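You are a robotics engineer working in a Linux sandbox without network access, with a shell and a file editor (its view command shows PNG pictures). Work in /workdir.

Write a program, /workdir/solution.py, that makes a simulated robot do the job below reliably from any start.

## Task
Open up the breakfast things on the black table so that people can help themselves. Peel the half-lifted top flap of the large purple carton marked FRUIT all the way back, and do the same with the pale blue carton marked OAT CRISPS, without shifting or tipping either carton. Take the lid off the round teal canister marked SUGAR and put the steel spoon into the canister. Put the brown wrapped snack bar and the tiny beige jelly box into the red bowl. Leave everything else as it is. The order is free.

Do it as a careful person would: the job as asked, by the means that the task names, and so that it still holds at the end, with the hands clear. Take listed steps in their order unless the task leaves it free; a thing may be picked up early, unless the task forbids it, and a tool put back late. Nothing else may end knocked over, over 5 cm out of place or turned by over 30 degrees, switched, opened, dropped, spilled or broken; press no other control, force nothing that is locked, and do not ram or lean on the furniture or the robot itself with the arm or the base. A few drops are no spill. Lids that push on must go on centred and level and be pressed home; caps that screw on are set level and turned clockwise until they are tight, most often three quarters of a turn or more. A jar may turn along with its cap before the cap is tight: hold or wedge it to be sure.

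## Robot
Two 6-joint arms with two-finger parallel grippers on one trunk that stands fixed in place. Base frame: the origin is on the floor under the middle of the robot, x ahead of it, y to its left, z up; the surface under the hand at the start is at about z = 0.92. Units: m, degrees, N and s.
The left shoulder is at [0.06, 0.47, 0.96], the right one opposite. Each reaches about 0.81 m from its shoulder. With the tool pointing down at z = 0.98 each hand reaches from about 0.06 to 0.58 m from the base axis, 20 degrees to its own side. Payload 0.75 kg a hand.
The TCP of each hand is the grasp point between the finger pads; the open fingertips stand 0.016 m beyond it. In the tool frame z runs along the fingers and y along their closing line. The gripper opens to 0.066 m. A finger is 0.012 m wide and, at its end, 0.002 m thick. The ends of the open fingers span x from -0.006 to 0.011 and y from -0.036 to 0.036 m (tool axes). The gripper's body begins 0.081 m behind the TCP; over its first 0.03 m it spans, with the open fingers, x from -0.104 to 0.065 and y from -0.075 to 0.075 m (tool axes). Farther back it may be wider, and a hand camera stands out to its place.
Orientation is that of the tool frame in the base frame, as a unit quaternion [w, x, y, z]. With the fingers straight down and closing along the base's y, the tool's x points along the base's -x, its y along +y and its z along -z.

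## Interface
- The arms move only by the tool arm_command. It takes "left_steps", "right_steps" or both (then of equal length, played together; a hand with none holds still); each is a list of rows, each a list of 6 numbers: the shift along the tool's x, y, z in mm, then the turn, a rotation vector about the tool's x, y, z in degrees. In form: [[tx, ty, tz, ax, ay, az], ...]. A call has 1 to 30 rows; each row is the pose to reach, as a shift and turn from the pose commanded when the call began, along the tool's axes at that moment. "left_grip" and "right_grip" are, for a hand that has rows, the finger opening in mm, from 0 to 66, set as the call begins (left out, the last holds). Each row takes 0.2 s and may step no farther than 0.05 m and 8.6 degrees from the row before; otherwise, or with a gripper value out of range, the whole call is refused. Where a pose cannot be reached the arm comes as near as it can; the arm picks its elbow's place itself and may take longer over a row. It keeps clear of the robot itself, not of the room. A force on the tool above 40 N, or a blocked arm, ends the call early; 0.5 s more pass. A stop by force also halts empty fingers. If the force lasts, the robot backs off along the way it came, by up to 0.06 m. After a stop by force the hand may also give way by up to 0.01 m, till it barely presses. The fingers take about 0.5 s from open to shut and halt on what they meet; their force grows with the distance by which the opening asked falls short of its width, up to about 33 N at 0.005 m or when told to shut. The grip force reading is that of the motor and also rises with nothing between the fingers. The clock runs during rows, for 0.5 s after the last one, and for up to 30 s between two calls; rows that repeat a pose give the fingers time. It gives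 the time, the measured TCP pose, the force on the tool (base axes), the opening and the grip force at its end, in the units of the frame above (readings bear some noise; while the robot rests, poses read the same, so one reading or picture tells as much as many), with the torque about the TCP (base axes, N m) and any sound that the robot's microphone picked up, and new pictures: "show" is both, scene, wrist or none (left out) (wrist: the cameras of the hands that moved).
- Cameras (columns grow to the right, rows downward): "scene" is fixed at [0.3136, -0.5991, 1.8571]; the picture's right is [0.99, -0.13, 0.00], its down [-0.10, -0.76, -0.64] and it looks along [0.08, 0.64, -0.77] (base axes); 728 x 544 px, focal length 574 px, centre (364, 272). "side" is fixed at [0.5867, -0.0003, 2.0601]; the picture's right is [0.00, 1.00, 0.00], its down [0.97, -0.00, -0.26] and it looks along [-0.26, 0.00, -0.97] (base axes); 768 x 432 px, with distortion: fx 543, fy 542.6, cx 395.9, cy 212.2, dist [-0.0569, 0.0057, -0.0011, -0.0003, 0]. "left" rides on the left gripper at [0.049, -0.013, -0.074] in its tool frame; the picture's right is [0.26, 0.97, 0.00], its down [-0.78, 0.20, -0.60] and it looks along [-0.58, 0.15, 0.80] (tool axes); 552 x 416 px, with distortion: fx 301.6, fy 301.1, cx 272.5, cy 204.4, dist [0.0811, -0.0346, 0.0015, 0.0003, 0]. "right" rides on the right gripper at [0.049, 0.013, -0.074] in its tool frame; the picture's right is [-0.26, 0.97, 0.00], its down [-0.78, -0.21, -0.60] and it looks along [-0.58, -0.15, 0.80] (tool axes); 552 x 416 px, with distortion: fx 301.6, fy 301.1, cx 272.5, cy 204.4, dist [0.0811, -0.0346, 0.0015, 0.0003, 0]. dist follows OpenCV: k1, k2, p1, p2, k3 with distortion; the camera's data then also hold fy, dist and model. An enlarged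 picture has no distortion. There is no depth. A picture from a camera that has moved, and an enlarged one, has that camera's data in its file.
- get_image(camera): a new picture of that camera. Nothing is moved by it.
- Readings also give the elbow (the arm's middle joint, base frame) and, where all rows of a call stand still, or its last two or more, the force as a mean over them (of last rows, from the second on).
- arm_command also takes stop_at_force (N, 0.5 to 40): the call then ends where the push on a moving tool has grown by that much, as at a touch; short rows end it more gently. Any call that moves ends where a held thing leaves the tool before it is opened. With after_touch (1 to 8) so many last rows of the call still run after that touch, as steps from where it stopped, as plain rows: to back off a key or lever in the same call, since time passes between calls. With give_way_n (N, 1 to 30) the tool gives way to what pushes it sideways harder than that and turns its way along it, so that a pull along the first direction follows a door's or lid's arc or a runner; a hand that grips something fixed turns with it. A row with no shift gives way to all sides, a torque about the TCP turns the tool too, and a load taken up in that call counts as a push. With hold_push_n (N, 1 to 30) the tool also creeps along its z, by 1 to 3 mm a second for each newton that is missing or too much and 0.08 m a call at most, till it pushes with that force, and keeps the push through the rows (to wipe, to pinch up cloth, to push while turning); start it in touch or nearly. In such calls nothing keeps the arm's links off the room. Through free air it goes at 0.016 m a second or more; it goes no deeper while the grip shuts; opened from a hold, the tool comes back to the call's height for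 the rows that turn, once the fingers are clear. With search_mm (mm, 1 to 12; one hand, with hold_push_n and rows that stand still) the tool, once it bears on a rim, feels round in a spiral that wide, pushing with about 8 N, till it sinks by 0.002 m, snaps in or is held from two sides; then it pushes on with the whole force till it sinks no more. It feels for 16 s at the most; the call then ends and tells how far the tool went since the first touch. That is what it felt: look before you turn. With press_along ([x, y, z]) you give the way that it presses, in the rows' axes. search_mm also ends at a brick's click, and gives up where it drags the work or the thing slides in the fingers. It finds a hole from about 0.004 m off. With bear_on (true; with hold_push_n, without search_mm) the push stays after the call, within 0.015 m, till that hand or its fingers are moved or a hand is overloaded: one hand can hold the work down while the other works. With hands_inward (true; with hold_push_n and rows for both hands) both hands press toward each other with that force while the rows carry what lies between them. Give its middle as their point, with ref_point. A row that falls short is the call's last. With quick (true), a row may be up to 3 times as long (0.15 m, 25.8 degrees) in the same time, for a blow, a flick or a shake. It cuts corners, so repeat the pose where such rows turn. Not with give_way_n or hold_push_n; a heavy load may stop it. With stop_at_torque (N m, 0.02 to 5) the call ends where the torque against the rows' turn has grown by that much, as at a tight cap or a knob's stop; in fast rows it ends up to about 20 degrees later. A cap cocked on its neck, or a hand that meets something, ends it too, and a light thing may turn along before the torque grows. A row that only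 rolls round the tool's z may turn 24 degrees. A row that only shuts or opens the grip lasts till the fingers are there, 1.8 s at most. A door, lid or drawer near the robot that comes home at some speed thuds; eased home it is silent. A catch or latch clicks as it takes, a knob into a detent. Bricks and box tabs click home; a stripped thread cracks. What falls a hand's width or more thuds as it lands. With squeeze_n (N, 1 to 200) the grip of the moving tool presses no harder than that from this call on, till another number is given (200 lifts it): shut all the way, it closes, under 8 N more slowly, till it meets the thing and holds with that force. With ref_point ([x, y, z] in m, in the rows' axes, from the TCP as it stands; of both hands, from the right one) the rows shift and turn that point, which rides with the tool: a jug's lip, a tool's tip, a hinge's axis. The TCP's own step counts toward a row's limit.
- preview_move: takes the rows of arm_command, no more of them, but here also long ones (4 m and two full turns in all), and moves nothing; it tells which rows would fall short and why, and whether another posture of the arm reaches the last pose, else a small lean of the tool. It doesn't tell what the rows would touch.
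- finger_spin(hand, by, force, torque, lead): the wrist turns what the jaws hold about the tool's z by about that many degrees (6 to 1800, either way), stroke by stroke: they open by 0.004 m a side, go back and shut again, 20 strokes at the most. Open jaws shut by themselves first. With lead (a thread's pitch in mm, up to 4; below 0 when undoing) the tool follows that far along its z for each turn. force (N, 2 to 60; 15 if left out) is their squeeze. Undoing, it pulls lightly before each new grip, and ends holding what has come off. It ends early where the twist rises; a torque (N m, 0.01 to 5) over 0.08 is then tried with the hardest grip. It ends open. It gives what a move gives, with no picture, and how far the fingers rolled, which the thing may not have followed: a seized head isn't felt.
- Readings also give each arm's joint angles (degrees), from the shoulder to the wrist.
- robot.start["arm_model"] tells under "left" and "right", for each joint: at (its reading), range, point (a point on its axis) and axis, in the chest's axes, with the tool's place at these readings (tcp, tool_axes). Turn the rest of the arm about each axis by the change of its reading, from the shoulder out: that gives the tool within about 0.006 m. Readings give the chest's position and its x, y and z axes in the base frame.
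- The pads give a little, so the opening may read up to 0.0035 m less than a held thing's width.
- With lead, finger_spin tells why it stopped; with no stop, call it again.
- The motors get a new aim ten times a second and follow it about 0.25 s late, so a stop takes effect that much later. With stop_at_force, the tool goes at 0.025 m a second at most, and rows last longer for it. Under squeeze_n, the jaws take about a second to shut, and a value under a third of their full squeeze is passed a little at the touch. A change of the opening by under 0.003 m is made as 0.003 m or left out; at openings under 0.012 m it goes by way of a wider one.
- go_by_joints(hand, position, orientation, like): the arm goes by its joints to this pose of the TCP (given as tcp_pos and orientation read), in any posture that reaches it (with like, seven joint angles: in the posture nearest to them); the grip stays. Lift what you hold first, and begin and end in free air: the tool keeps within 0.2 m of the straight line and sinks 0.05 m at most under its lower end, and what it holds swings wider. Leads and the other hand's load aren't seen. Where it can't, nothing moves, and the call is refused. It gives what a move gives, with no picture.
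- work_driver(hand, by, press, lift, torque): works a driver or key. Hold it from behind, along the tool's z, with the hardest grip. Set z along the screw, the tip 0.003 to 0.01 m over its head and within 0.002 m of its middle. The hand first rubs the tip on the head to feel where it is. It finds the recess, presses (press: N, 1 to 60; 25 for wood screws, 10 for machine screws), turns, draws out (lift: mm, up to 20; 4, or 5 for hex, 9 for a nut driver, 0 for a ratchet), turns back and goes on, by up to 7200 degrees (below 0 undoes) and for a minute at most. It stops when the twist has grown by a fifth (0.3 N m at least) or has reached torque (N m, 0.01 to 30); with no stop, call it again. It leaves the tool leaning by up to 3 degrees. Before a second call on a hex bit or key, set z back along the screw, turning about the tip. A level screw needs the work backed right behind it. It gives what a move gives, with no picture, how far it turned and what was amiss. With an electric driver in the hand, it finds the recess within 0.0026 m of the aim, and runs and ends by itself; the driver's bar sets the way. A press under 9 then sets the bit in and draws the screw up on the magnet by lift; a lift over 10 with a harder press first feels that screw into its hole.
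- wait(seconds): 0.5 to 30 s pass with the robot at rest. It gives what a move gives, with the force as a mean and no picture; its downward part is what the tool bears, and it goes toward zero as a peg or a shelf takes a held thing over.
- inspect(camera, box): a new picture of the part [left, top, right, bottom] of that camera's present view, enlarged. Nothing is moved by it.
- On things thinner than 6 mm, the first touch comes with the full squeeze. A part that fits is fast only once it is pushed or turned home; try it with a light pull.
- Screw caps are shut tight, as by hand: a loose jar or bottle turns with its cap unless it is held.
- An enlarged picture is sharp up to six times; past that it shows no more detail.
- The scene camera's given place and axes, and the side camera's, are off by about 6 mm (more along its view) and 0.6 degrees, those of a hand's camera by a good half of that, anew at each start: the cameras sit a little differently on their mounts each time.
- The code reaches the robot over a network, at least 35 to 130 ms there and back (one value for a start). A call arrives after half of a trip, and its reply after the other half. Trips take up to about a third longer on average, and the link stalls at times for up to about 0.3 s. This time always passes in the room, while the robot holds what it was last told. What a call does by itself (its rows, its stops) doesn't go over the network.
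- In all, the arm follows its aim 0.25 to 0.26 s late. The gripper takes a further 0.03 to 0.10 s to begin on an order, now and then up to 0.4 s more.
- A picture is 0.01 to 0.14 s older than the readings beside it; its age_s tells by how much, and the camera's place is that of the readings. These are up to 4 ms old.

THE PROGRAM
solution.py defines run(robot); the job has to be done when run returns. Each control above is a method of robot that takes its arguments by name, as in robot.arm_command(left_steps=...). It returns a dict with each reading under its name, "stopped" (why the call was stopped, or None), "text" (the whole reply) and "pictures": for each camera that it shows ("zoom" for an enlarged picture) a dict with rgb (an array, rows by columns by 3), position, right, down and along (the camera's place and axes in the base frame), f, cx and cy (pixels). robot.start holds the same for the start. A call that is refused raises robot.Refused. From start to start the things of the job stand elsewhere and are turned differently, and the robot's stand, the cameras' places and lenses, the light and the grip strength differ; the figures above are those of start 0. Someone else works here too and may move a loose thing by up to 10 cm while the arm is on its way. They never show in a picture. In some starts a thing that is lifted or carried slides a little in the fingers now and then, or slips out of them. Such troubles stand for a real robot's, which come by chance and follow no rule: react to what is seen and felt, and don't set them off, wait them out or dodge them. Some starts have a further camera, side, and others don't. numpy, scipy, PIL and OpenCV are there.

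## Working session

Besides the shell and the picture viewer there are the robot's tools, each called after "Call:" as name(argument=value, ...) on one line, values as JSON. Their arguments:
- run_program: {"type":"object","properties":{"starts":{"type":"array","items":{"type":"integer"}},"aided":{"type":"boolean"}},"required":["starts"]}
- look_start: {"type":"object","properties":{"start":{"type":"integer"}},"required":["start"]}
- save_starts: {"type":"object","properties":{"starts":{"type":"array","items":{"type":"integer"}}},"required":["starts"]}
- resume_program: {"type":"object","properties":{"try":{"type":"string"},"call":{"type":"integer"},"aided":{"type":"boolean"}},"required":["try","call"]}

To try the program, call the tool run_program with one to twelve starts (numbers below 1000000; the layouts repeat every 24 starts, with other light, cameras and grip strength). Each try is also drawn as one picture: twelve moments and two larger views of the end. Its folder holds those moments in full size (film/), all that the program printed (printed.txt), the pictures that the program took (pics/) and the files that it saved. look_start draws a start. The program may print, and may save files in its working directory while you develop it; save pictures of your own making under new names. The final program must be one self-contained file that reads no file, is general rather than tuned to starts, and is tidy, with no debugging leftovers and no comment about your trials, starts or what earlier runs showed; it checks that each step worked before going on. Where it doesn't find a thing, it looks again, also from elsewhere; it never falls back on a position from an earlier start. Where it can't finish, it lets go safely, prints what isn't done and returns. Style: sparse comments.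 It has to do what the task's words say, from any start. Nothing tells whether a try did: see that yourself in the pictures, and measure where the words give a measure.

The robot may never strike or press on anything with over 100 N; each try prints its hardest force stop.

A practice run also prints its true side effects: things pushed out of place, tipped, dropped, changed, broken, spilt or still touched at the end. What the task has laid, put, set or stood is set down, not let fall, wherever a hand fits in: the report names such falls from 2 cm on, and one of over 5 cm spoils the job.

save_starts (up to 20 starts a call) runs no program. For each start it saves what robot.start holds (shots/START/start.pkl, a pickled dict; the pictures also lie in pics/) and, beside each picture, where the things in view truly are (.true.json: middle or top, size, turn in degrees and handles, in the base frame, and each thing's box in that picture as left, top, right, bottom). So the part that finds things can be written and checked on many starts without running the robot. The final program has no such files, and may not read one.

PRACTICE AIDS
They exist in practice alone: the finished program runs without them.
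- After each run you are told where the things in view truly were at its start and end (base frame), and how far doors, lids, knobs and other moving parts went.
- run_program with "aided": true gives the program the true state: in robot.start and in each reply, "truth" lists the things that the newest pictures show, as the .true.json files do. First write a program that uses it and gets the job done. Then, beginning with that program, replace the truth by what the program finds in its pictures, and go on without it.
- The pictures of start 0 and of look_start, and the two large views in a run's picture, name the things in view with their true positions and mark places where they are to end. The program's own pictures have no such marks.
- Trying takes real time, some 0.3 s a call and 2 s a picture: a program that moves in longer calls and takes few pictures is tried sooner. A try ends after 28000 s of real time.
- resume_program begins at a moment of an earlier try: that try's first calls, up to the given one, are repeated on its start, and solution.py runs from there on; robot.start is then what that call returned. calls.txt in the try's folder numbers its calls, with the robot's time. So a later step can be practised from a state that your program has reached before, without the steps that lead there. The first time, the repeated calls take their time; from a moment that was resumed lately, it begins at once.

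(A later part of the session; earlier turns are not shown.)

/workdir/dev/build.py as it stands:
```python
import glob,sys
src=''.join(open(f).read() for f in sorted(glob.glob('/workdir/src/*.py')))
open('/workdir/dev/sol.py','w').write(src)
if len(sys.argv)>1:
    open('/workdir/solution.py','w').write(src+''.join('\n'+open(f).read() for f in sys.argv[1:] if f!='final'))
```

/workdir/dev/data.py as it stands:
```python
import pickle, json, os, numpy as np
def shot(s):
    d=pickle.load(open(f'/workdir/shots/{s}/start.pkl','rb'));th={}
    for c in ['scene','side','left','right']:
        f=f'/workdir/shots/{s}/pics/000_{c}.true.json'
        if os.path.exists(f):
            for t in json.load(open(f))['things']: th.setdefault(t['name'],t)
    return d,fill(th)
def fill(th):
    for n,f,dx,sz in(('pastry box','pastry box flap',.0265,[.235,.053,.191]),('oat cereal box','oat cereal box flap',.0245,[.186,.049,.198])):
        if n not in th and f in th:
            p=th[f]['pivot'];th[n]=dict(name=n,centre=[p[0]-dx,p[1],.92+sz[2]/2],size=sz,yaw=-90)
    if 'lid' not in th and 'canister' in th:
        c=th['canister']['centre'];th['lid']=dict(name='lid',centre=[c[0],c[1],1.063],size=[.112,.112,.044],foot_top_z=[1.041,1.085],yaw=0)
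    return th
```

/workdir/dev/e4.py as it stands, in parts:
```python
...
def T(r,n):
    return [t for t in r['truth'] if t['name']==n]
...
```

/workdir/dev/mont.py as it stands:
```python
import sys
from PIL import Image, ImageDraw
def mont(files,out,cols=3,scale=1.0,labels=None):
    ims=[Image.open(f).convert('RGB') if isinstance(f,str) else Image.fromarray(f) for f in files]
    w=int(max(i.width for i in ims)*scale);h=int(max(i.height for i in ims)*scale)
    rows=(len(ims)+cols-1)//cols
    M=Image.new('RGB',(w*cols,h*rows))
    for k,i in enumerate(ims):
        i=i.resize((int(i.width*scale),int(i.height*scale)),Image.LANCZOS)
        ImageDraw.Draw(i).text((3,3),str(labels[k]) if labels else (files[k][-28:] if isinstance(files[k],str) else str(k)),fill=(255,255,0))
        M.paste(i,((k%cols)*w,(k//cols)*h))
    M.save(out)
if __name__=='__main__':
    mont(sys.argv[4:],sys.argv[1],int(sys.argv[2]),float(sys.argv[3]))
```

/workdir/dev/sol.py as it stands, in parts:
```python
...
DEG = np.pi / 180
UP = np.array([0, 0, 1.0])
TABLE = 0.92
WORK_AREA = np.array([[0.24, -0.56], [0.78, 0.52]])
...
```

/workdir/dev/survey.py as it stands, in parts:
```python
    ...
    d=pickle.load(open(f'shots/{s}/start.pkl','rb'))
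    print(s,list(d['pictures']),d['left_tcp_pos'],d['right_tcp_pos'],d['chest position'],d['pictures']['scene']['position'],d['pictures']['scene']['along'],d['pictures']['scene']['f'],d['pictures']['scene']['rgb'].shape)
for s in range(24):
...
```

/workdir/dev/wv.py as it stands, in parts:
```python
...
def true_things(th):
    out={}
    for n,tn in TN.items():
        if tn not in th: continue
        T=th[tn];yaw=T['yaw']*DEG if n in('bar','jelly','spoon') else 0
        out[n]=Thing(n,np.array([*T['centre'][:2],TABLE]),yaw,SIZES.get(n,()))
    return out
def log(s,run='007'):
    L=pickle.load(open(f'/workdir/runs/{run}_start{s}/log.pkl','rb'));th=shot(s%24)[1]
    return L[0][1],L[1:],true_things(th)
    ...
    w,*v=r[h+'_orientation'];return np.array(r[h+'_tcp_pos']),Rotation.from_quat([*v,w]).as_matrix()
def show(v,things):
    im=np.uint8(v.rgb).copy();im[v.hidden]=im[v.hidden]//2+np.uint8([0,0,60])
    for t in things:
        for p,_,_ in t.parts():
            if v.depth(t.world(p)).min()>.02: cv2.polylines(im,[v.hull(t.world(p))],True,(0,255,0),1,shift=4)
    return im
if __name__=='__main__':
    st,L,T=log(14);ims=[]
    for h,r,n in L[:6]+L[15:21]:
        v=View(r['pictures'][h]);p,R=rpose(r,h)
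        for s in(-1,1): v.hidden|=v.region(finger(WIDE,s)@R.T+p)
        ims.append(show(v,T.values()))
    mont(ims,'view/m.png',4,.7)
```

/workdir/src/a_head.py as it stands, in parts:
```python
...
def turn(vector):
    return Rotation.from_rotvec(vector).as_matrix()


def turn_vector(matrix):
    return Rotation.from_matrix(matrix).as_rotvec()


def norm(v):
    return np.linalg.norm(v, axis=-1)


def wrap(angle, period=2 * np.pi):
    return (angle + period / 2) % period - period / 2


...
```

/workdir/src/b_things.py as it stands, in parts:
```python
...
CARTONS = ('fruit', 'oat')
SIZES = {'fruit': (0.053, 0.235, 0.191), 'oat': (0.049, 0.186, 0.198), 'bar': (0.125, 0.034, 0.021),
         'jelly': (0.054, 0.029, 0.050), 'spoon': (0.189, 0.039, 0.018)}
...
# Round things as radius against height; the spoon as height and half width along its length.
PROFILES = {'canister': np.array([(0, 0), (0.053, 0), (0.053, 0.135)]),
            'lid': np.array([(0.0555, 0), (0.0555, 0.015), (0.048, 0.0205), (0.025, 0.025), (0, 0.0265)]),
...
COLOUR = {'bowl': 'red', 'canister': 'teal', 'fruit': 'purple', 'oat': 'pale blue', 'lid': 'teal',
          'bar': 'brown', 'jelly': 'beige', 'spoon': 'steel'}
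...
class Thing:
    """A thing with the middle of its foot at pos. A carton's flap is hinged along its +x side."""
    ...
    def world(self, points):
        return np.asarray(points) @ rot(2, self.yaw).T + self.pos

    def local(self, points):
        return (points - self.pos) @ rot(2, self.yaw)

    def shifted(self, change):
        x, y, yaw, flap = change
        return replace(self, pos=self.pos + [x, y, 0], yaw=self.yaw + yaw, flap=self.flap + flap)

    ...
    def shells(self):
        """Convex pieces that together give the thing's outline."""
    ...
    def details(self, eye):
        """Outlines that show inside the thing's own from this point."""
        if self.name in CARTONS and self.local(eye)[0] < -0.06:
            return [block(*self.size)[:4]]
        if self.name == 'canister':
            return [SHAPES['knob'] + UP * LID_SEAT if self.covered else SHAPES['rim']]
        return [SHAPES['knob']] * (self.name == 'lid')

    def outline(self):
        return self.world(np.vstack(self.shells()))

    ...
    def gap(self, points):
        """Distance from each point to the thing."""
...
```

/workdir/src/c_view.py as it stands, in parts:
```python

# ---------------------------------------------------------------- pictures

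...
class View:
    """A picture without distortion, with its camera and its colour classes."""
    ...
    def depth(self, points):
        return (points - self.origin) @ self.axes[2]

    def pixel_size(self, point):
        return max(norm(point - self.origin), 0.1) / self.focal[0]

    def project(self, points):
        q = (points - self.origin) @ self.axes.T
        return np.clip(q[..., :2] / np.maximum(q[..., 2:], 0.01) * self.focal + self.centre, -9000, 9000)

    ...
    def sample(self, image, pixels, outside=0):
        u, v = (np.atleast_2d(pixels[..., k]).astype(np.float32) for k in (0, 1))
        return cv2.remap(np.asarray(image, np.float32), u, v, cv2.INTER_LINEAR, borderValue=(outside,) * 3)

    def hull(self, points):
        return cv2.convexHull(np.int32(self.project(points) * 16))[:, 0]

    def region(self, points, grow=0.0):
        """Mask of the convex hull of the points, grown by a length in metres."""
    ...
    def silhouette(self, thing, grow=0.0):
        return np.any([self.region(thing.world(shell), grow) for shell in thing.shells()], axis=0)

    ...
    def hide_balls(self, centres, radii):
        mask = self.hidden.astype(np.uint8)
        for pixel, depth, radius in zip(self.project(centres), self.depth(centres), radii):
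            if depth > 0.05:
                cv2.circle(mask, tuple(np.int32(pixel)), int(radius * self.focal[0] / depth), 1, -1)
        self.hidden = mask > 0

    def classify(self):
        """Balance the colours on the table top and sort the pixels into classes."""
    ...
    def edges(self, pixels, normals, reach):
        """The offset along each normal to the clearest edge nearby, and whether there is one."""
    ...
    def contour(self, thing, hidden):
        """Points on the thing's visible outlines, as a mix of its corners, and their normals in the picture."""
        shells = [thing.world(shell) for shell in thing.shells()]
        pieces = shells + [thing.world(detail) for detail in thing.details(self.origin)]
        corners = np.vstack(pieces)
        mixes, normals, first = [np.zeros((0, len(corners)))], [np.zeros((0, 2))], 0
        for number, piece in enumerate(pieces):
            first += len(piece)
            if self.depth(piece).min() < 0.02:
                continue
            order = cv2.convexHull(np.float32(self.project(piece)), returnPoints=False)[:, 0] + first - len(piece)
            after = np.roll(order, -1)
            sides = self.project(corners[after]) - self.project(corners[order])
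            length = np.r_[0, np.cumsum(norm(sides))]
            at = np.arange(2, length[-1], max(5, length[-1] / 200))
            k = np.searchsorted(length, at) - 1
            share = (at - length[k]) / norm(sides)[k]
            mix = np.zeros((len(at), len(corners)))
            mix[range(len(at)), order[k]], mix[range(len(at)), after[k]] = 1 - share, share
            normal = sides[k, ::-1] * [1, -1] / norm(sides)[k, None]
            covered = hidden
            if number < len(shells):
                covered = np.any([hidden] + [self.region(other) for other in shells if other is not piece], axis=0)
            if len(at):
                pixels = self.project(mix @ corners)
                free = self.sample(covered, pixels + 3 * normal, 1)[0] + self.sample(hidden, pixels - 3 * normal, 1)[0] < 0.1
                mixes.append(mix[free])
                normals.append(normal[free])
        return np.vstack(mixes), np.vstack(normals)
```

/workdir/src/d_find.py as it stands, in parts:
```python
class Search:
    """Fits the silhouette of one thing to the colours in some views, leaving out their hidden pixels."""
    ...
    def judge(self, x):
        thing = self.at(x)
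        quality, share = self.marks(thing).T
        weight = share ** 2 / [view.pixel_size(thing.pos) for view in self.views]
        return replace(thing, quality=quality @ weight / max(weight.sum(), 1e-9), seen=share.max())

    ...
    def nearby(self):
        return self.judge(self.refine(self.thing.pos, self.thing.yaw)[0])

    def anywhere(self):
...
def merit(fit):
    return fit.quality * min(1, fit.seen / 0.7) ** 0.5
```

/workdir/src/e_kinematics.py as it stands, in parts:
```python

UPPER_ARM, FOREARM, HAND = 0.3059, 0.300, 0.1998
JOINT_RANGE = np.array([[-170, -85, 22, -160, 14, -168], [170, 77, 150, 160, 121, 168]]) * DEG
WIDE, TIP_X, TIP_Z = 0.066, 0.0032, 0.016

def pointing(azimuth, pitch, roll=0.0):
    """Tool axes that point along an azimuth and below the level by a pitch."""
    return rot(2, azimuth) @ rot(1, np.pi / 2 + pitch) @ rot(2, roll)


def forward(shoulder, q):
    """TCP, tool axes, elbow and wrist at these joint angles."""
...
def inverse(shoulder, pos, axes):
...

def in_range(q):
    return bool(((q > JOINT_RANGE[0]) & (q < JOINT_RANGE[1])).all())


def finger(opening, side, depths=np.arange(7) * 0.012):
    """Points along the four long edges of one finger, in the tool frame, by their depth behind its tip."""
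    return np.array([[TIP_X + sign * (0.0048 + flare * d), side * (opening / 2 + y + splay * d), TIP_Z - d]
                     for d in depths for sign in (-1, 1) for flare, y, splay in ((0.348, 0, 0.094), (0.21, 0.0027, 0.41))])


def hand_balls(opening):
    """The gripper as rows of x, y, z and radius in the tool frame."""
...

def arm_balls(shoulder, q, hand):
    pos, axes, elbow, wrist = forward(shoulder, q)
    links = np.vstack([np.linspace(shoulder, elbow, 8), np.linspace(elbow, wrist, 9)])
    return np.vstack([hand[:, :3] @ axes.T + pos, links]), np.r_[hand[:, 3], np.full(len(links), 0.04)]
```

```bash
cd /workdir && python3 - <<'EOF'
s=open('src/e_kinematics.py').read()
s=s.replace("\n\nUPPER_ARM, FOREARM","\n\n# ---------------------------------------------------------------- the arms\n\nUPPER_ARM, FOREARM",1)
a=s.index('def arm_balls')
s=s[:a].rstrip('\n')+'\n'
s=s.replace('''def in_range(q):
    return bool(((q > JOINT_RANGE[0]) & (q < JOINT_RANGE[1])).all())


''','')
open('src/e_kinematics.py','w').write(s)
EOF
cat > src/f_arm.py <<'EOF'


class Setback(Exception):
    """A step did not go as planned and has to be begun again."""


class FixedCamera:
    spread = np.r_[[0.6 * DEG] * 3, [0.008] * 3]
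    drift = np.zeros(6)

    def __init__(self, name):
        self.name, self.error = name, np.zeros(6)

    def reading(self, view):
        return view.origin, view.axes

    def place(self, reading, error):
        return reading[0] + error[3:], reading[1] @ turn(error[:3]).T


class Arm:
    """An arm with its camera. Poses and joint angles are true ones: readings corrected by six offsets and a shift."""
    spread = np.r_[np.array([1, 0.5, 0.5, 3, 2, 2.5]) * DEG, 0.003, 0.004, 0.003]
    drift = np.r_[np.array([0.03, 0.03, 0.03, 0.1, 0.1, 0.1]) * DEG, [0.0004] * 3]

    def __init__(self, robot, name, things):
        start = robot.start
        self.robot, self.name, self.things = robot, name, things
        self.shoulder = np.add(start['chest position'], start['arm_model'][name]['point'][1])
        self.side = np.sign(self.shoulder[1])
        self.error, self.load = np.zeros(9), None
        self.note(start)
        self.home = self.read
        pos, axes = forward(self.shoulder, self.read)[:2]
        view = View(start['pictures'][name])
        self.lens, self.lens_axes, self.lens_error = (view.origin - pos) @ axes, view.axes @ axes, np.zeros(3)

    def note(self, reply):
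        w, *xyz = reply[f'{self.name}_orientation']
        self.read = inverse(self.shoulder, np.array(reply[f'{self.name}_tcp_pos']), Rotation.from_quat([*xyz, w]).as_matrix())
        self.opening = reply[f'{self.name}_opening']

    def base(self, error=None):
        error = self.error if error is None else error
        return error[6:] + forward(self.shoulder, self.home)[0] - forward(0, self.home + error[:6])[0]

    @property
    def joints(self):
        return self.read + self.error[:6]

    @property
    def pose(self):
        return forward(self.base(), self.joints)[:2]

    def reading(self, view):
        axes = view.axes.T @ self.lens_axes
        return inverse(self.shoulder, view.origin - axes @ self.lens, axes)

    def place(self, reading, error):
        pos, axes = forward(self.base(error), reading + error[:6])[:2]
        return pos + axes @ (self.lens + self.lens_error), self.lens_axes @ axes.T

    def find_lens(self, views):
        """Find where the camera sits on the hand from the edges of the open fingers."""
        view = copy(views[0])
        view.origin, view.axes = self.lens, self.lens_axes
        tone = np.mean([each.tone for each in views], axis=0)
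        lines = []
        for side in (-1, 1):
            corners = finger(WIDE, side, (0, 0.032, 0.045))
            lines += [np.linspace(corners[a], corners[b], 14)[1:-1] for a, b in ((8, 0), (0, 2), (3, 7))]
        points = np.vstack(lines)
        along = np.repeat([np.subtract(*view.project(line[[0, -1]])) for line in lines], 12, axis=0)
        across = along[:, ::-1] * [1, -1] / norm(along)[:, None]
        for step, blur in ((0.0015, 2.5), (0.0002, 0.7)):
            soft = cv2.GaussianBlur(tone, (0, 0), blur)
            shifts = self.lens_error + step * np.array(list(product(range(-7, 8), repeat=3)))
            pixels = view.project(points - shifts[:, None])
            slope = norm(view.sample(soft, pixels + across * (blur + 0.5)) - view.sample(soft, pixels - across * (blur + 0.5)))
            self.lens_error = shifts[np.sqrt(slope).mean(1).argmax()]

    def balls(self, q, hand=None, base=None):
        """Centres and radii of balls that fill the arm, its hand and its load."""
        hand = self.hand() if hand is None else hand
        base = self.base() if base is None else base
        pos, axes, elbow, wrist = forward(base, q)
        share = np.arange(1, 9)[:, None] / 8
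        links = np.vstack([base + share * (elbow - base), elbow + share * (wrist - elbow)])
        return np.vstack([hand[:, :3] @ axes.T + pos, links]), np.r_[hand[:, 3], np.full(len(links), 0.04)]

    def hand(self):
        load = [] if self.load is None else [np.c_[self.load, np.zeros(len(self.load))]]
        return np.vstack([hand_balls(self.opening), *load])

    def solve(self, pos, axes):
        """Joint angles for this pose, or None if it is out of reach."""
        q = inverse(self.base(), pos, axes)
        read = q - self.error[:6]
        return q if ((read > JOINT_RANGE[0]) & (read < JOINT_RANGE[1])).all() else None

    def clearance(self, path, hand=None, skip=(), dip=0.0):
        """The least gap along a path of joint angles; fingers and load may dip nearer to the table."""
        if any(q is None for q in path):
            return -1.0
        hand, base = self.hand() if hand is None else hand, self.base()
        points, radii = (np.concatenate(part) for part in zip(*(self.balls(q, hand, base) for q in path)))
        x, y, z = points.T
        gaps = [np.where(x > 0.2, z - TABLE + dip * (radii == 0), 1), np.maximum(y - WORK_AREA[0, 1], z - TABLE - 0.17)]
        near = z < TABLE + 0.36
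        gaps = [gap[near] for gap in gaps] + [thing.gap(points[near]) for name, thing in self.things.items() if name not in skip]
        return (np.min(gaps, axis=0) - radii[near]).min(initial=0.08)

    def play(self, path, rest=1, grip=None, **options):
        """One call through these joint angles. Returns why it was stopped, if it was."""
        pos0, axes0 = forward(self.shoulder, self.read)[:2]
        poses = [forward(self.shoulder, q - self.error[:6]) for q in path]
        rows = [np.r_[(pos - pos0) @ axes0 * 1000, turn_vector(axes0.T @ axes) / DEG].tolist() for pos, axes, *_ in poses]
        options[f'{self.name}_steps'] = rows + rows[-1:] * rest
        if grip is not None:
            options[f'{self.name}_grip'] = float(np.clip(grip, 0, WIDE) * 1000)
        reply = self.robot.arm_command(**options)
        self.note(reply)
        return reply['stopped']

    def sweep(self, between, stride, **options):
        """Follow between(share), which leads from the present joint angles to the goal, in rows of a safe length."""
        for _ in range(8):
            way = between()
            poses = [forward(0, way(share)) for share in np.linspace(0, 1, 25)]
            rows = int(24 * max(max(norm(a[0] - b[0]) / stride, norm(turn_vector(a[1].T @ b[1])) / (6.8 * DEG))
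                                for a, b in zip(poses, poses[1:]))) + 1
            stopped = self.play([way(k / rows) for k in range(1, min(rows, 17) + 1)], **options)
            if stopped or rows <= 17:
                return stopped

    def swing(self, goal, **options):
        def between():
            start = self.joints
            return lambda share: start + share * (goal - start)
        return self.sweep(between, 0.045 if self.load is None else 0.03, **options)

    def line(self, goal, goal_axes=None, stride=0.025, **options):
        goal_axes = self.pose[1] if goal_axes is None else goal_axes

        def between():
            (pos, axes), base = self.pose, self.base()
            spin = turn_vector(goal_axes @ axes.T)
            return lambda share: inverse(base, pos + share * (goal - pos), turn(share * spin) @ axes)
        return self.sweep(between, stride, **options)

    def reach(self, goal, axes, within=0.0012, **options):
        """Go along a line, then make up for what the soft joints fall short."""
        for _ in range(4):
            stopped = self.line(goal, axes, **options)
            if stopped:
                raise Setback(f'the {self.name} arm was stopped: {stopped}')
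            if norm(self.pose[0] - goal) < within:
                return

    def grip(self, opening, **options):
        return self.play([self.joints], rest=2, grip=opening, **options)

    def raised(self, q):
        """Some postures above this one."""
        pos, axes = forward(self.base(), q)[:2]
        lifts = [(0, 0.06), (0, 0.13), (0.06, 0.06), (0.07, 0.16), (0.14, 0.12), (0.14, 0.24)]
        back = (self.shoulder - pos) * [1, 1, 0] / norm((self.shoulder - pos)[:2])
        found = [self.solve(pos + back * away + UP * rise, axes) for away, rise in lifts]
        return [each for each in found if each is not None]

    def route(self, goal, skip=()):
        """The postures on the shortest way to the goal that keeps clear of the things."""
        start, hand = self.joints, self.hand()
        high = [(start + goal) / 2 * [1, 0, 0, 0, 1, 1] + [0, lean, bend, 0, 0, 0] for lean, bend in ((-0.3, 1.2), (-0.1, 0.8))]
        routes = [[start, *first, *middle, *last, goal] for first in [[]] + [[q] for q in self.raised(start)]
                  for middle in [[]] + [[q] for q in high] for last in [[]] + [[q] for q in self.raised(goal)]]
        routes.sort(key=lambda route: sum(0.1 + norm(step * [3, 3, 2, 1, 1, 0.5]) for step in np.diff(route, axis=0)))
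        needs = [min(0.035, self.clearance([q], hand, skip) - 0.003) for q in (start, goal)]
        legs = {}

        def spare(a, b):
            key = a.tobytes() + b.tobytes()
            if key not in legs:
                need = min(needs[0] if a is start else 0.035, needs[1] if b is goal else 0.035)
                legs[key] = self.clearance(np.linspace(a, b, int(norm(b - a) / 0.06) + 3), hand, skip) - need
            return legs[key]

        for slack in (0, 0.015):
            for route in routes:
                if all(spare(a, b) > -slack for a, b in zip(route, route[1:])):
                    return route[1:]
        raise Setback(f'no clear way for the {self.name} arm')

    def travel(self, goal, skip=(), **options):
        for q in self.route(goal, skip):
            stopped = self.swing(q, **options)
            if stopped:
                raise Setback(f'the {self.name} arm was stopped: {stopped}')
EOF
cat > src/g_world.py <<'EOF'


# ---------------------------------------------------------------- what is where

LANDMARKS = ('bowl', 'canister', 'fruit')
GOOD_FIT = {'bowl': 0.55, 'canister': 0.5, 'fruit': 0.35, 'oat': 0.4, 'lid': 0.5, 'bar': 0.35, 'jelly': 0.5, 'spoon': 0.45}


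class World:
    """Estimates the places of the things and the errors of all cameras together, as one Kalman filter."""

    def __init__(self, robot):
        self.robot, self.things, self.aligned = robot, {}, set()
        self.arms = {name: Arm(robot, name, self.things) for name in ('left', 'right')}
        self.fixed = [name for name in robot.start['pictures'] if name in ('scene', 'side')]
        self.cameras = {**self.arms, **{name: FixedCamera(name) for name in self.fixed}}
        self.models = {name: Thing(name, UP * TABLE, size=SIZES.get(name, ())) for name in COLOUR}
        spreads = {**{name: camera.spread for name, camera in self.cameras.items()}, **{name: np.ones(4) for name in COLOUR}}
        self.cov = np.diag(np.concatenate(list(spreads.values())) ** 2)
        ends = np.cumsum([len(spread) for spread in spreads.values()])
        self.index = {name: np.arange(end - len(spread), end) for (name, spread), end in zip(spreads.items(), ends)}

    def put(self, thing, spread=0.03):
        """Enter a thing at a new and still uncertain place."""
        k = self.index[thing.name]
        self.things[thing.name] = thing
        self.cov[k], self.cov[:, k] = 0, 0
        self.cov[k, k] = np.array([spread, spread, 0.03 if thing.name in CARTONS else 0.3, 0.03]) ** 2

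    def snap(self, name):
        camera = self.cameras[name]
        view = View(self.robot.get_image(camera=name)['pictures'][name])
        view.camera, view.reading = camera, camera.reading(view)
        view.origin, view.axes = camera.place(view.reading, camera.error)
        for arm in self.arms.values():
            if arm is camera:
                view.opening, view.load = arm.opening, arm.load
            else:
                centres, radii = arm.balls(arm.joints)
                view.hide_balls(centres, radii + 0.012)
        return view

    def prepare(self, view):
        camera = view.camera
        view.origin, view.axes = camera.place(view.reading, camera.error)
        if camera.name in self.arms:
            pos, axes = forward(camera.base(), view.reading + camera.error[:6])[:2]
            load = [] if view.load is None else [(view.load, 0.008)]
            for points, grow in [(finger(view.opening, side), 0.0015) for side in (-1, 1)] + load:
                view.hidden |= view.region(points @ axes.T + pos, grow)
        view.classify()

    def hidden(self, view, thing, everything=False):
        """The pixels of a view in which other things stand before this one, or anywhere."""
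        foot = np.array([[*view.origin[:2], TABLE + 0.01]])
        return np.any([view.hidden] + [view.silhouette(other, 0.004) for name, other in self.things.items()
                                       if name != thing.name and (everything or other.gap(foot) < thing.gap(foot))], axis=0)

    def search(self, thing, views, everything=False):
        return Search(thing, views, [self.hidden(view, thing, everything) for view in views])

    def align(self, views):
        """First bearings for cameras that may still be some degrees off."""
        sightings = []
        for name in LANDMARKS:
            model = self.things.get(name, self.models[name])
            fits = [(view, Search(model, [view], [view.hidden]).anywhere()) for view in views]
            fits = [(view, fit) for view, fit in fits if merit(fit) > GOOD_FIT[name] and fit.seen > 0.45]
            if fits:
                middle = np.median([fit.pos for _, fit in fits], axis=0)
                if name not in self.things:
                    self.put(min((fit for _, fit in fits), key=lambda fit: norm(fit.pos - middle)))
                sightings += [(view, fit) for view, fit in fits if norm(fit.pos - self.things[name].pos) < 0.08]
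        self.adjust(sightings)
        self.aligned |= {view.camera.name for view, _ in sightings}

    def locate(self, name, views):
        """Whether the views show the thing, at its last place or at a new one. It is struck out if it has gone."""
        known = self.things.get(name)
        if known:
            search = self.search(known, views)
            if search.judge([*known.pos[:2], known.yaw]).seen < 0.3:
                return False
            fit = search.nearby()
            if fit.quality > GOOD_FIT[name] and fit.seen > 0.3:
                if norm(fit.pos - known.pos) > 0.007 or abs(fit.yaw - known.yaw) > 0.1:
                    self.put(fit)
                return True
        model = known or self.models[name]
        models = [model]
        if name == 'jelly':
            a, b, c = SIZES[name]
            models = [replace(model, size=size) for size in ((a, b, c), (a, c, b), (c, b, a))[:2]]
        everything = name not in LANDMARKS
        fits = [(self.search(each, views, True) if everything else Search(each, views, [view.hidden for view in views])).anywhere()
                for each in models]
        fit = max(fits, key=merit)
        if merit(fit) > GOOD_FIT[name] and fit.seen > 0.45:
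            self.put(fit)
            return True
        if known:
            self.models[name] = self.things.pop(name)
        return False

    def study(self, views, names):
        """Update the estimate from these views; returns the names of the things that they show."""
        for view in views:
            self.prepare(view)
            k = self.index[view.camera.name]
            self.cov[k, k] += view.camera.drift ** 2
        if any(view.camera.name not in self.aligned for view in views):
            self.align(views)
        found = [name for name in COLOUR if name in names and self.locate(name, views)]
        sightings = []
        for name in found:
            thing, k = self.things[name], self.index[name]
            self.cov[k, k] += np.array([0.001, 0.001, 0.005, 0.005]) ** 2
            marks = self.search(thing, views).marks(thing)
            sightings += [(view, thing) for view, (quality, share) in zip(views, marks) if share > 0.15 and quality > 0.2]
        self.adjust(sightings)
        for view in views:
            view.origin, view.axes = view.camera.place(view.reading, view.camera.error)
        return found

    def adjust(self, sightings):
        """Move cameras and things until the outlines lie on the edges in the views."""
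        prior, total = np.linalg.inv(self.cov), np.zeros(len(self.cov))
        masks = [self.hidden(view, thing) for view, thing in sightings]
        for turn_number, reach in enumerate((10, 10, 7, 5, 3, 2, 2)):
            normal, pull = prior.copy(), -prior @ total
            for (view, first), hidden in zip(sightings, masks):
                k = np.r_[self.index[view.camera.name], self.index[first.name]]
                slopes, misses = self.edge_terms(view, first if turn_number == 0 else None, first.name, hidden, reach)
                normal[np.ix_(k, k)] += slopes.T @ slopes
                pull[k] += slopes.T @ misses
            step = np.linalg.solve(normal, pull)
            total += step
            for name, camera in self.cameras.items():
                camera.error = camera.error + step[self.index[name]]
            for name, thing in self.things.items():
                self.things[name] = thing.shifted(step[self.index[name]])
        self.cov = np.linalg.inv(normal)

    def edge_terms(self, view, guess, name, hidden, reach):
        """Weighted distances from one outline to its edges, and their slopes over the camera's and the thing's values."""
        camera, thing = view.camera, self.things[name]
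        view.origin, view.axes = camera.place(view.reading, camera.error)
        guess = guess or thing
        mix, normals = view.contour(guess, hidden)
        if len(mix) < 8:
            return np.zeros((0, len(camera.error) + 4)), np.zeros(0)
        eye, moved = guess.local(view.origin), copy(view)

        def across(change, base=thing):
            moved.origin, moved.axes = camera.place(view.reading, camera.error + change[:-4])
            each = base.shifted(change[-4:])
            return (moved.project(mix @ each.world(np.vstack(each.shells() + each.details(eye)))) * normals).sum(1)

        steps = np.eye(len(camera.error) + 4) * 1e-5
        corners = guess.world(np.vstack(guess.shells() + guess.details(eye)))
        offsets, found = view.edges(view.project(mix @ corners), normals, reach)
        now = across(0 * steps[0])
        slopes = np.transpose([across(step) - now for step in steps]) / 1e-5
        misses = across(0 * steps[0], guess) + offsets - now
        noise = np.hypot(0.6, 0.0007 / view.pixel_size(thing.pos)) * max(1, len(mix) / 25) ** 0.5
        weight = found / noise / np.hypot(1, offsets / (reach / 3.5))
        return slopes * weight[:, None], misses * weight
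EOF
python3 - <<'EOF'
s=open('/workdir/src/b_things.py').read()
s=s.replace('''"""Outlines that show inside the thing's own from this point."""
        if self.name in CARTONS and self.local(eye)[0] < -0.06:''','''"""Outlines that show inside the thing's own from this point of its frame."""
        if self.name in CARTONS and eye[0] < -0.06:''')
open('/workdir/src/b_things.py','w').write(s)
s=open('/workdir/src/c_view.py').read()
s=s.replace("thing.details(self.origin)","thing.details(thing.local(self.origin))")
open('/workdir/src/c_view.py','w').write(s)
EOF
python3 dev/build.py
cat > dev/poses.py <<'EOF'
from wv import *
class R0: pass
r=R0();r.start=shot(0)[0];W=World(r);TT=[true_things(shot(s)[1]) for s in range(24)]
V={h:View(r.start['pictures'][h]) for h in W.arms}
for h,v in V.items():
    a=W.arms[h];v.origin,v.axes=a.lens,a.lens_axes
    for s in(-1,1): v.hidden|=v.region(finger(WIDE,s),.003)
rng=np.random.default_rng(0);C=[]
NM={'left':('spoon','canister','fruit'),'right':('bar','jelly','bowl','oat')}
def share(v,t,T):
    P=t.outline();P=P[rng.choice(len(P),12)]*.8+P.mean(0)*.2
    ok=(v.sample(v.hidden,v.project(P),1)[0]<.5)&(v.depth(P)>.05)
    ray=P[:,None]+(v.origin-P)[:,None]*np.linspace(.02,.8,30)[:,None]
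    for o in T.values():
        if o is not t and o.name in('fruit','oat','canister'): ok&=o.gap(ray.reshape(-1,3)).reshape(12,-1).min(1)>.003
    d=v.origin-t.pos
    return ok.mean()*min(1,d[2]/norm(d)/.7)
while len(C)<260:
    x=np.round([rng.uniform(.2,.52),rng.uniform(.15,.5),rng.uniform(1.2,1.32),rng.integers(-10,3)*5,rng.integers(9,21)*5,rng.choice([0,rng.integers(-16,17)*10])],2);S=[]
    for h,a in W.arms.items():
        s=a.side;q=a.solve(x[:3]*[1,s,1],pointing(x[3]*DEG*s,x[4]*DEG,x[5]*DEG*s))
        if q is None or q[2]<35*DEG or q[4]>113*DEG or abs(q[5])>160*DEG: break
        v=V[h];v.origin,v.axes=a.place(q,a.error)
        S+=[[share(v,T[n],T) if n in T else 1 for T in TT] for n in NM[h]]
    else: C.append((x,np.array(S)))
from itertools import combinations
w=np.array([2,1,1,2,2,1,1])[:,None]
f=lambda c:(w*(1-np.max([C[k][1] for k in c],0))**2).sum()+.3*(w*(1-np.mean([C[k][1] for k in c],0))**2).sum()
best=sorted(combinations(range(len(C)),2),key=f)[:3]
for c in best:
    c=c+(min(range(len(C)),key=lambda k:f(c+(k,))),)
    print(f(c[:2]),f(c))
    for k in c: print(C[k][0],C[k][1].mean(1))
    print(np.max([C[k][1] for k in c[:2]],0).min(1),np.max([C[k][1] for k in c],0).min(1))
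EOF
time python3 dev/poses.py
```

```text
4.696090673415106 3.7335507149726954
[  0.32   0.41   1.24 -35.    70.    60.  ] [0.95 0.96 0.65 0.83 0.89 0.97 0.57]
[  0.21   0.28   1.22 -35.    80.     0.  ] [0.98 0.83 0.77 0.97 0.62 0.84 0.9 ]
[  0.36   0.36   1.23  10.    75.   100.  ] [0.88 0.99 0.7  0.71 0.9  0.94 0.79]
[1.   0.9  0.65 1.   0.58 0.89 0.85] [1.   0.96 0.76 1.   0.9  0.92 0.85]
4.721028559584878 3.7335507149726945
[  0.21   0.28   1.22 -35.    80.     0.  ] [0.98 0.83 0.77 0.97 0.62 0.84 0.9 ]
[  0.36   0.36   1.23  10.    75.   100.  ] [0.88 0.99 0.7  0.71 0.9  0.94 0.79]
[  0.32   0.41   1.24 -35.    70.    60.  ] [0.95 0.96 0.65 0.83 0.89 0.97 0.57]
[1.   0.92 0.5  1.   0.81 0.67 0.85] [1.   0.96 0.76 1.   0.9  0.92 0.85]
5.360694569560717 3.9654316465048014
[  0.42   0.45   1.22 -35.    70.    70.  ] [0.67 0.91 0.78 0.62 0.94 0.9  0.82]
[  0.21   0.28   1.22 -35.    80.     0.  ] [0.98 0.83 0.77 0.97 0.62 0.84 0.9 ]
[  0.32   0.41   1.24 -35.    70.    60.  ] [0.95 0.96 0.65 0.83 0.89 0.97 0.57]
[0.75 0.84 0.63 1.   0.94 0.83 0.85] [1.   0.9  0.83 1.   0.94 0.89 0.85]
real	0m22.088s
user	0m22.136s
sys	0m0.080s
```

```bash
cd /workdir
python3 - <<'EOF'
s=open('/workdir/dev/wv.py').read()
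a=s.index('def show');
s=s[:a]+'''def show(v,things):
    im=np.uint8(v.rgb).copy();im[v.hidden]=im[v.hidden]//2+np.uint8([0,0,60])
    for t in things:
        for p in t.shells()+t.details(t.local(v.origin)):
            if v.depth(t.world(p)).min()>.02: cv2.polylines(im,[v.hull(t.world(p))],True,(0,255,0),1,shift=4)
    return im
def errs(W,T):
    out=[]
    for n,t in W.things.items():
        if n in T:
            dy=wrap((t.yaw-T[n].yaw)/DEG,360 if n=='spoon' else 180) if n not in('bowl','canister') else 0
            out.append('%s %d,%d/%d'%(n[:3],*np.round((t.pos-T[n].pos)[:2]*1000),round(dy)))
    return ' | '.join(out)
'''
open('/workdir/dev/wv.py','w').write(s)
EOF
cat > dev/t_world.py <<'EOF'
from wv import *
import time
MOUNT=pickle.load(open('dev/mounts.pkl','rb'));X=pickle.load(open('dev/x_jt.pkl','rb'))
class Fake:
    def get_image(s,camera): return dict(pictures={camera:s.cur['pictures'][camera]})
for k,s in enumerate((0,5,9,14,19,22)):
    st,L,T=log(s);r=Fake();r.start=r.cur=st;W=World(r);t0=time.time()
    views=[W.snap(c) for c in W.fixed];rest=[]
    for h,a in W.arms.items():
        vs=[]
        for hh,rep,n in L:
            if hh==h: r.cur=rep;a.note(rep);vs.append(W.snap(h))
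        a.note(st);a.find_lens(vs[:3]);views+=vs[:3];rest+=vs[3:]
        m=MOUNT[(f'runs/007_start{s}/log.pkl',h)];tip=np.array([0,0,.016]);
        print(' lens',(a.lens_error-(m[:3]+tip-turn(m[3:])@tip+0*a.lens))*1000,end='')
    f=W.study(views,COLOUR.keys()-{'lid'});print('\n',s,errs(W,T),'t%.1f'%(time.time()-t0))
    for j,(h,a) in enumerate(W.arms.items()): print('  ',a.error[:6]/DEG-X[2*k+j][:6]/DEG,a.error[6:]*1000)
    if s==int(sys.argv[1]): mont([show(v,W.things.values()) for v in views],'view/m.png',4,.6)
    for v in rest:
        f=W.study([v],COLOUR.keys()-{'lid'})
    print(' ',s,errs(W,T),'t%.1f'%(time.time()-t0))
    for j,(h,a) in enumerate(W.arms.items()): print('  ',a.error[:6]/DEG-X[2*k+j][:6]/DEG,a.error[6:]*1000)
EOF
python3 dev/t_world.py 9
```

```text
 lens [-0.25 -0.22  0.36] lens [-0.41 -0.57  0.18]
 0 bow 0,0/0 | can -1,0/0 | fru -1,0/0 | oat -2,2/0 | bar 0,3/0 | jel -1,4/0 | spo 0,0/1 t4.5
   [-0.47 -0.72  0.83  0.13 -0.16 -0.86] [-0.6  -4.   -0.67]
   [-0.03  0.77  0.05 -0.02 -1.07 -0.26] [ 2.63  0.47 -3.63]
  0 bow 0,-1/0 | can 2,1/0 | fru 9,13/1 | oat 3,1/1 | spo 0,-1/-1 | jel 44,-1/-13 | bar 1,1/-1 t10.9
   [-0.44 -0.78  0.57 -0.09 -0.26 -0.78] [ 1.41 -4.87 -1.57]
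   [-0.04  0.5   0.22  0.07 -0.73  0.01] [ 2.55  2.71 -0.33]
 lens [ 0.38  0.65 -2.53] lens [1.11 0.99 0.51]
 5 bow -3,3/0 | can -3,-1/0 | fru -4,-1/0 | oat -5,1/0 | bar -3,4/0 | jel -5,5/-3 | spo -1,-1/1 t4.7
   [-0.31  1.35 -0.03  0.32 -0.11 -0.25] [ 0.48 -2.58  3.1 ]
   [-0.92  0.36  0.03  0.43  0.19 -0.95] [-0.58  7.26 -8.36]
  5 bow -1,2/0 | can 5,13/0 | fru 141,170/1 | oat -8,4/0 | jel -6,9/1 | spo 28,-36/-19 | bar -8,6/0 t8.1
   [-0.31  1.19 -0.15 -0.01 -0.09 -0.45] [ 1.04 -3.23  2.74]
   [-0.86  0.43 -0.02  0.45  0.35 -0.46] [-1.2   5.44 -7.53]
 lens [ 0.14 -0.01 -0.13] lens [-0.19  0.12 -0.19]
 9 bow -5,-9/0 | can -3,-6/0 | fru -4,-8/0 | oat -5,-7/-1 | bar -5,-5/0 | jel -6,-4/0 | spo -1,-6/-5 t4.4
   [-0.28  0.99  0.15 -0.01 -1.22 -0.25] [ 0.89  3.01 -1.44]
   [ 0.42  0.18 -0.2  -0.18  0.03  0.69] [-1.61 -0.68 -1.24]
  9 bow -4,-3/0 | can -2,-1/0 | fru 4,6/1 | bar -3,-4/0 | jel -2,-4/0 | spo -3,-9/-3 | oat -2,-4/0 t7.8
   [-0.37  0.7  -0.06  0.1  -0.7  -0.47] [ 1.41  1.01 -0.59]
   [ 0.02  0.16 -0.28 -0.05  0.18 -0.07] [-1.86  1.    0.28]
 lens [0.   0.3  0.17] lens [-0.65 -0.51  0.86]
 14 bow -5,-7/0 | can -3,-5/0 | fru -4,-4/0 | oat -3,-3/0 | bar -4,-4/0 | jel -5,-3/0 | spo -2,-5/0 t5.0
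   [-0.1   0.5   0.37 -0.09 -0.03 -0.17] [-2.23  1.79  1.54]
   [ 0.22  1.92 -0.01 -0.52  0.32  0.02] [2.   0.46 4.8 ]
  14 can -1,-3/0 | fru 59,30/0 | jel 1,-5/-1 | spo 43,3/-33 | bar 1,-4/-1 | oat -3,0/1 | bow 23,14/0 t9.7
   [-0.13  0.52  0.36  0.1  -0.14 -0.11] [-1.45  2.23  0.31]
   [ 0.21  1.59 -0.17 -0.27 -0.41  0.58] [ 1.13 -0.49  3.25]
 lens [-0.19  0.54  0.38] lens [ 0.45 -0.87  0.21]
 19 bow 14,-5/0 | can 9,-1/0 | fru 8,2/0 | oat 15,-3/0 | bar 6,-4/0 | jel 10,-11/-2 | spo 8,1/0 t5.1
   [ 0.72 -0.25  0.41  0.06 -0.33 -0.09] [ 2.45 -0.45 -2.4 ]
   [-2.1  -0.5   0.37  0.23  0.34  2.06] [-1.61 -0.    1.94]
  19 bow 20,-2/0 | can 41,63/0 | fru 34,19/-5 | bar 4,-3/-3 | jel 12,-4/-3 | spo 74,-45/-4 | oat 18,-9/-1 t8.8
   [ 0.92 -0.15  0.34  0.06 -0.1  -0.21] [ 2.94  0.34 -2.58]
   [-2.43 -0.36  0.33 -0.05 -0.45  0.58] [ 0.18  4.04 -0.06]
 lens [-0.    0.15 -0.48] lens [ 0.84  0.46 -0.08]
 22 bow 18,-4/0 | can 19,-4/0 | fru 17,9/-2 | oat 18,8/1 | bar 20,4/-2 | jel 18,-10/-5 | spo 21,-3/-1 t4.9
   [ 3.77  1.32 -0.63 -0.92 -0.32  1.58] [-3.13  2.12  3.34]
   [-1.5  -0.05  0.39 -0.69 -0.07  2.07] [ 1.63 -1.26  0.61]
  22 bow 15,-4/0 | can 21,-1/0 | oat 17,-4/-1 | jel 23,8/-44 | bar 6,-5/-3 | spo 152,-324/23 | fru 32,30/-1 t12.6
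   [ 3.61  1.27 -0.65 -0.5  -0.48  1.54] [-4.2   2.74  1.2 ]
   [-1.55 -0.12  0.37 -0.27 -0.2   0.88] [3.37 0.75 0.95]
```

```bash
cd /workdir && python3 - <<'EOF'
s=open('src/g_world.py').read()
s=s.replace("""        self.index = {name: np.arange""","""        self.pending = np.zeros(len(self.cov))
        self.index = {name: np.arange""")
s=s.replace("self.cov[k], self.cov[:, k] = 0, 0","self.cov[k], self.cov[:, k], self.pending[k] = 0, 0, 0")
s=s.replace("""        self.adjust(sightings)
        for view in views:
            view.origin, view.axes = view.camera.place(view.reading, view.camera.error)
        return found""","""        self.cov, self.pending = self.adjust(views, sightings), 0 * self.pending
        return found""")
s=s.replace("""        self.adjust(sightings)
        self.aligned""","""        self.adjust(views, sightings)
        self.aligned""")
s=s.replace('''    def adjust(self, sightings):
        """Move cameras and things until the outlines lie on the edges in the views."""
        prior, total = np.linalg.inv(self.cov), np.zeros(len(self.cov))''','''    def adjust(self, views, sightings):
        """Move cameras and things until the outlines lie on the edges in the views. Returns the new covariance."""
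        prior = np.linalg.inv(self.cov)''')
s=s.replace("-prior @ total","-prior @ self.pending").replace("total += step","self.pending += step")
s=s.replace("""        self.cov = np.linalg.inv(normal)
""","""        for view in views:
            view.origin, view.axes = view.camera.place(view.reading, view.camera.error)
        return np.linalg.inv(normal)
""")
s=s.replace("""            if search.judge([*known.pos[:2], known.yaw]).seen < 0.3:
                return False
            fit = search.nearby()
            if fit.quality > GOOD_FIT[name] and fit.seen > 0.3:
                if norm(fit.pos - known.pos) > 0.007 or abs(fit.yaw - known.yaw) > 0.1:
                    self.put(fit)
                return True
""","""            still = search.judge([*known.pos[:2], known.yaw])
            if still.seen < 0.3:
                return False
            fit = search.nearby()
            if fit.quality > max(GOOD_FIT[name], still.quality + 0.1) and fit.seen > 0.3:
                self.put(fit)
            if max(fit.quality, still.quality) > GOOD_FIT[name]:
                return True
""")
open('src/g_world.py','w').write(s)
s=open('dev/t_world.py').read()
s=s[:s.index("    for v in rest")]
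open('dev/t_world.py','w').write(s)
EOF
python3 dev/build.py; python3 dev/t_world.py 22
```

```text
 lens [-0.25 -0.22  0.36] lens [-0.41 -0.57  0.18]
 0 bow 1,-1/0 | can 0,-1/0 | fru -1,0/0 | oat -1,1/0 | bar 0,2/1 | jel -1,3/0 | spo 0,0/1 t4.5
   [-0.12 -0.16  0.34 -0.13 -0.24 -0.63] [-0.61 -3.05 -0.19]
   [-0.12  0.98 -0.21  0.08 -0.83 -0.01] [ 2.63  0.18 -2.04]
 lens [ 0.38  0.65 -2.53] lens [1.11 0.99 0.51]
 5 bow 1,4/0 | can 0,0/0 | fru 0,0/0 | oat -1,1/0 | bar 0,3/0 | jel -1,4/-1 | spo 2,1/1 t4.5
   [ 0.04  0.99  0.21  0.19 -0.31 -0.01] [ 1.02 -2.08  1.45]
   [-0.83  0.28 -0.04  0.28  0.11 -0.72] [-0.61  4.56 -4.99]
 lens [ 0.14 -0.01 -0.13] lens [-0.19  0.12 -0.19]
 9 bow -4,-9/0 | can -3,-6/0 | fru -4,-7/0 | oat -4,-6/0 | bar -4,-5/0 | jel -5,-4/0 | spo -3,-5/-4 t4.3
   [ 0.1   1.19  0.45 -0.02 -1.48 -0.04] [ 0.47  2.29 -0.15]
   [ 0.25  0.28 -0.3  -0.06  0.09  0.48] [-0.89 -0.31 -0.06]
 lens [0.   0.3  0.17] lens [-0.65 -0.51  0.86]
 14 bow -4,-4/0 | can -3,-3/0 | fru -3,-3/0 | oat -3,-1/0 | bar -1,-2/0 | jel -3,-1/0 | spo -3,-3/1 t4.7
   [-0.58  0.43  0.22  0.24  0.25 -1.  ] [-0.68  2.13  1.64]
   [ 0.42  0.94 -0.16 -0.19  0.25 -0.08] [0.9  0.76 1.12]
 lens [-0.19  0.54  0.38] lens [ 0.45 -0.87  0.21]
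 19 bow 11,-6/0 | can 4,-1/0 | fru 3,1/0 | oat 9,-18/1 | bar 6,-9/-1 | jel 7,-13/-2 | spo 6,0/0 t4.8
   [-0.33 -0.73  0.43 -0.03 -0.24 -0.44] [ 2.47  0.49 -3.88]
   [-1.91  0.22 -0.78  0.21  0.81  1.6 ] [-0.33 -3.71  2.42]
 lens [-0.    0.15 -0.48] lens [ 0.84  0.46 -0.08]
 22 bow 9,-2/0 | can 10,-4/0 | fru 7,5/-3 | oat 10,-4/0 | bar 16,6/-1 | jel 8,-3/-1 | spo 11,-4/0 t4.5
   [ 1.87  0.96 -1.04 -0.8   0.54  0.76] [-1.53  2.57  3.22]
   [-1.18  0.56  0.68 -0.3  -0.9  -0.28] [ 2.42 -1.7   1.75]
```

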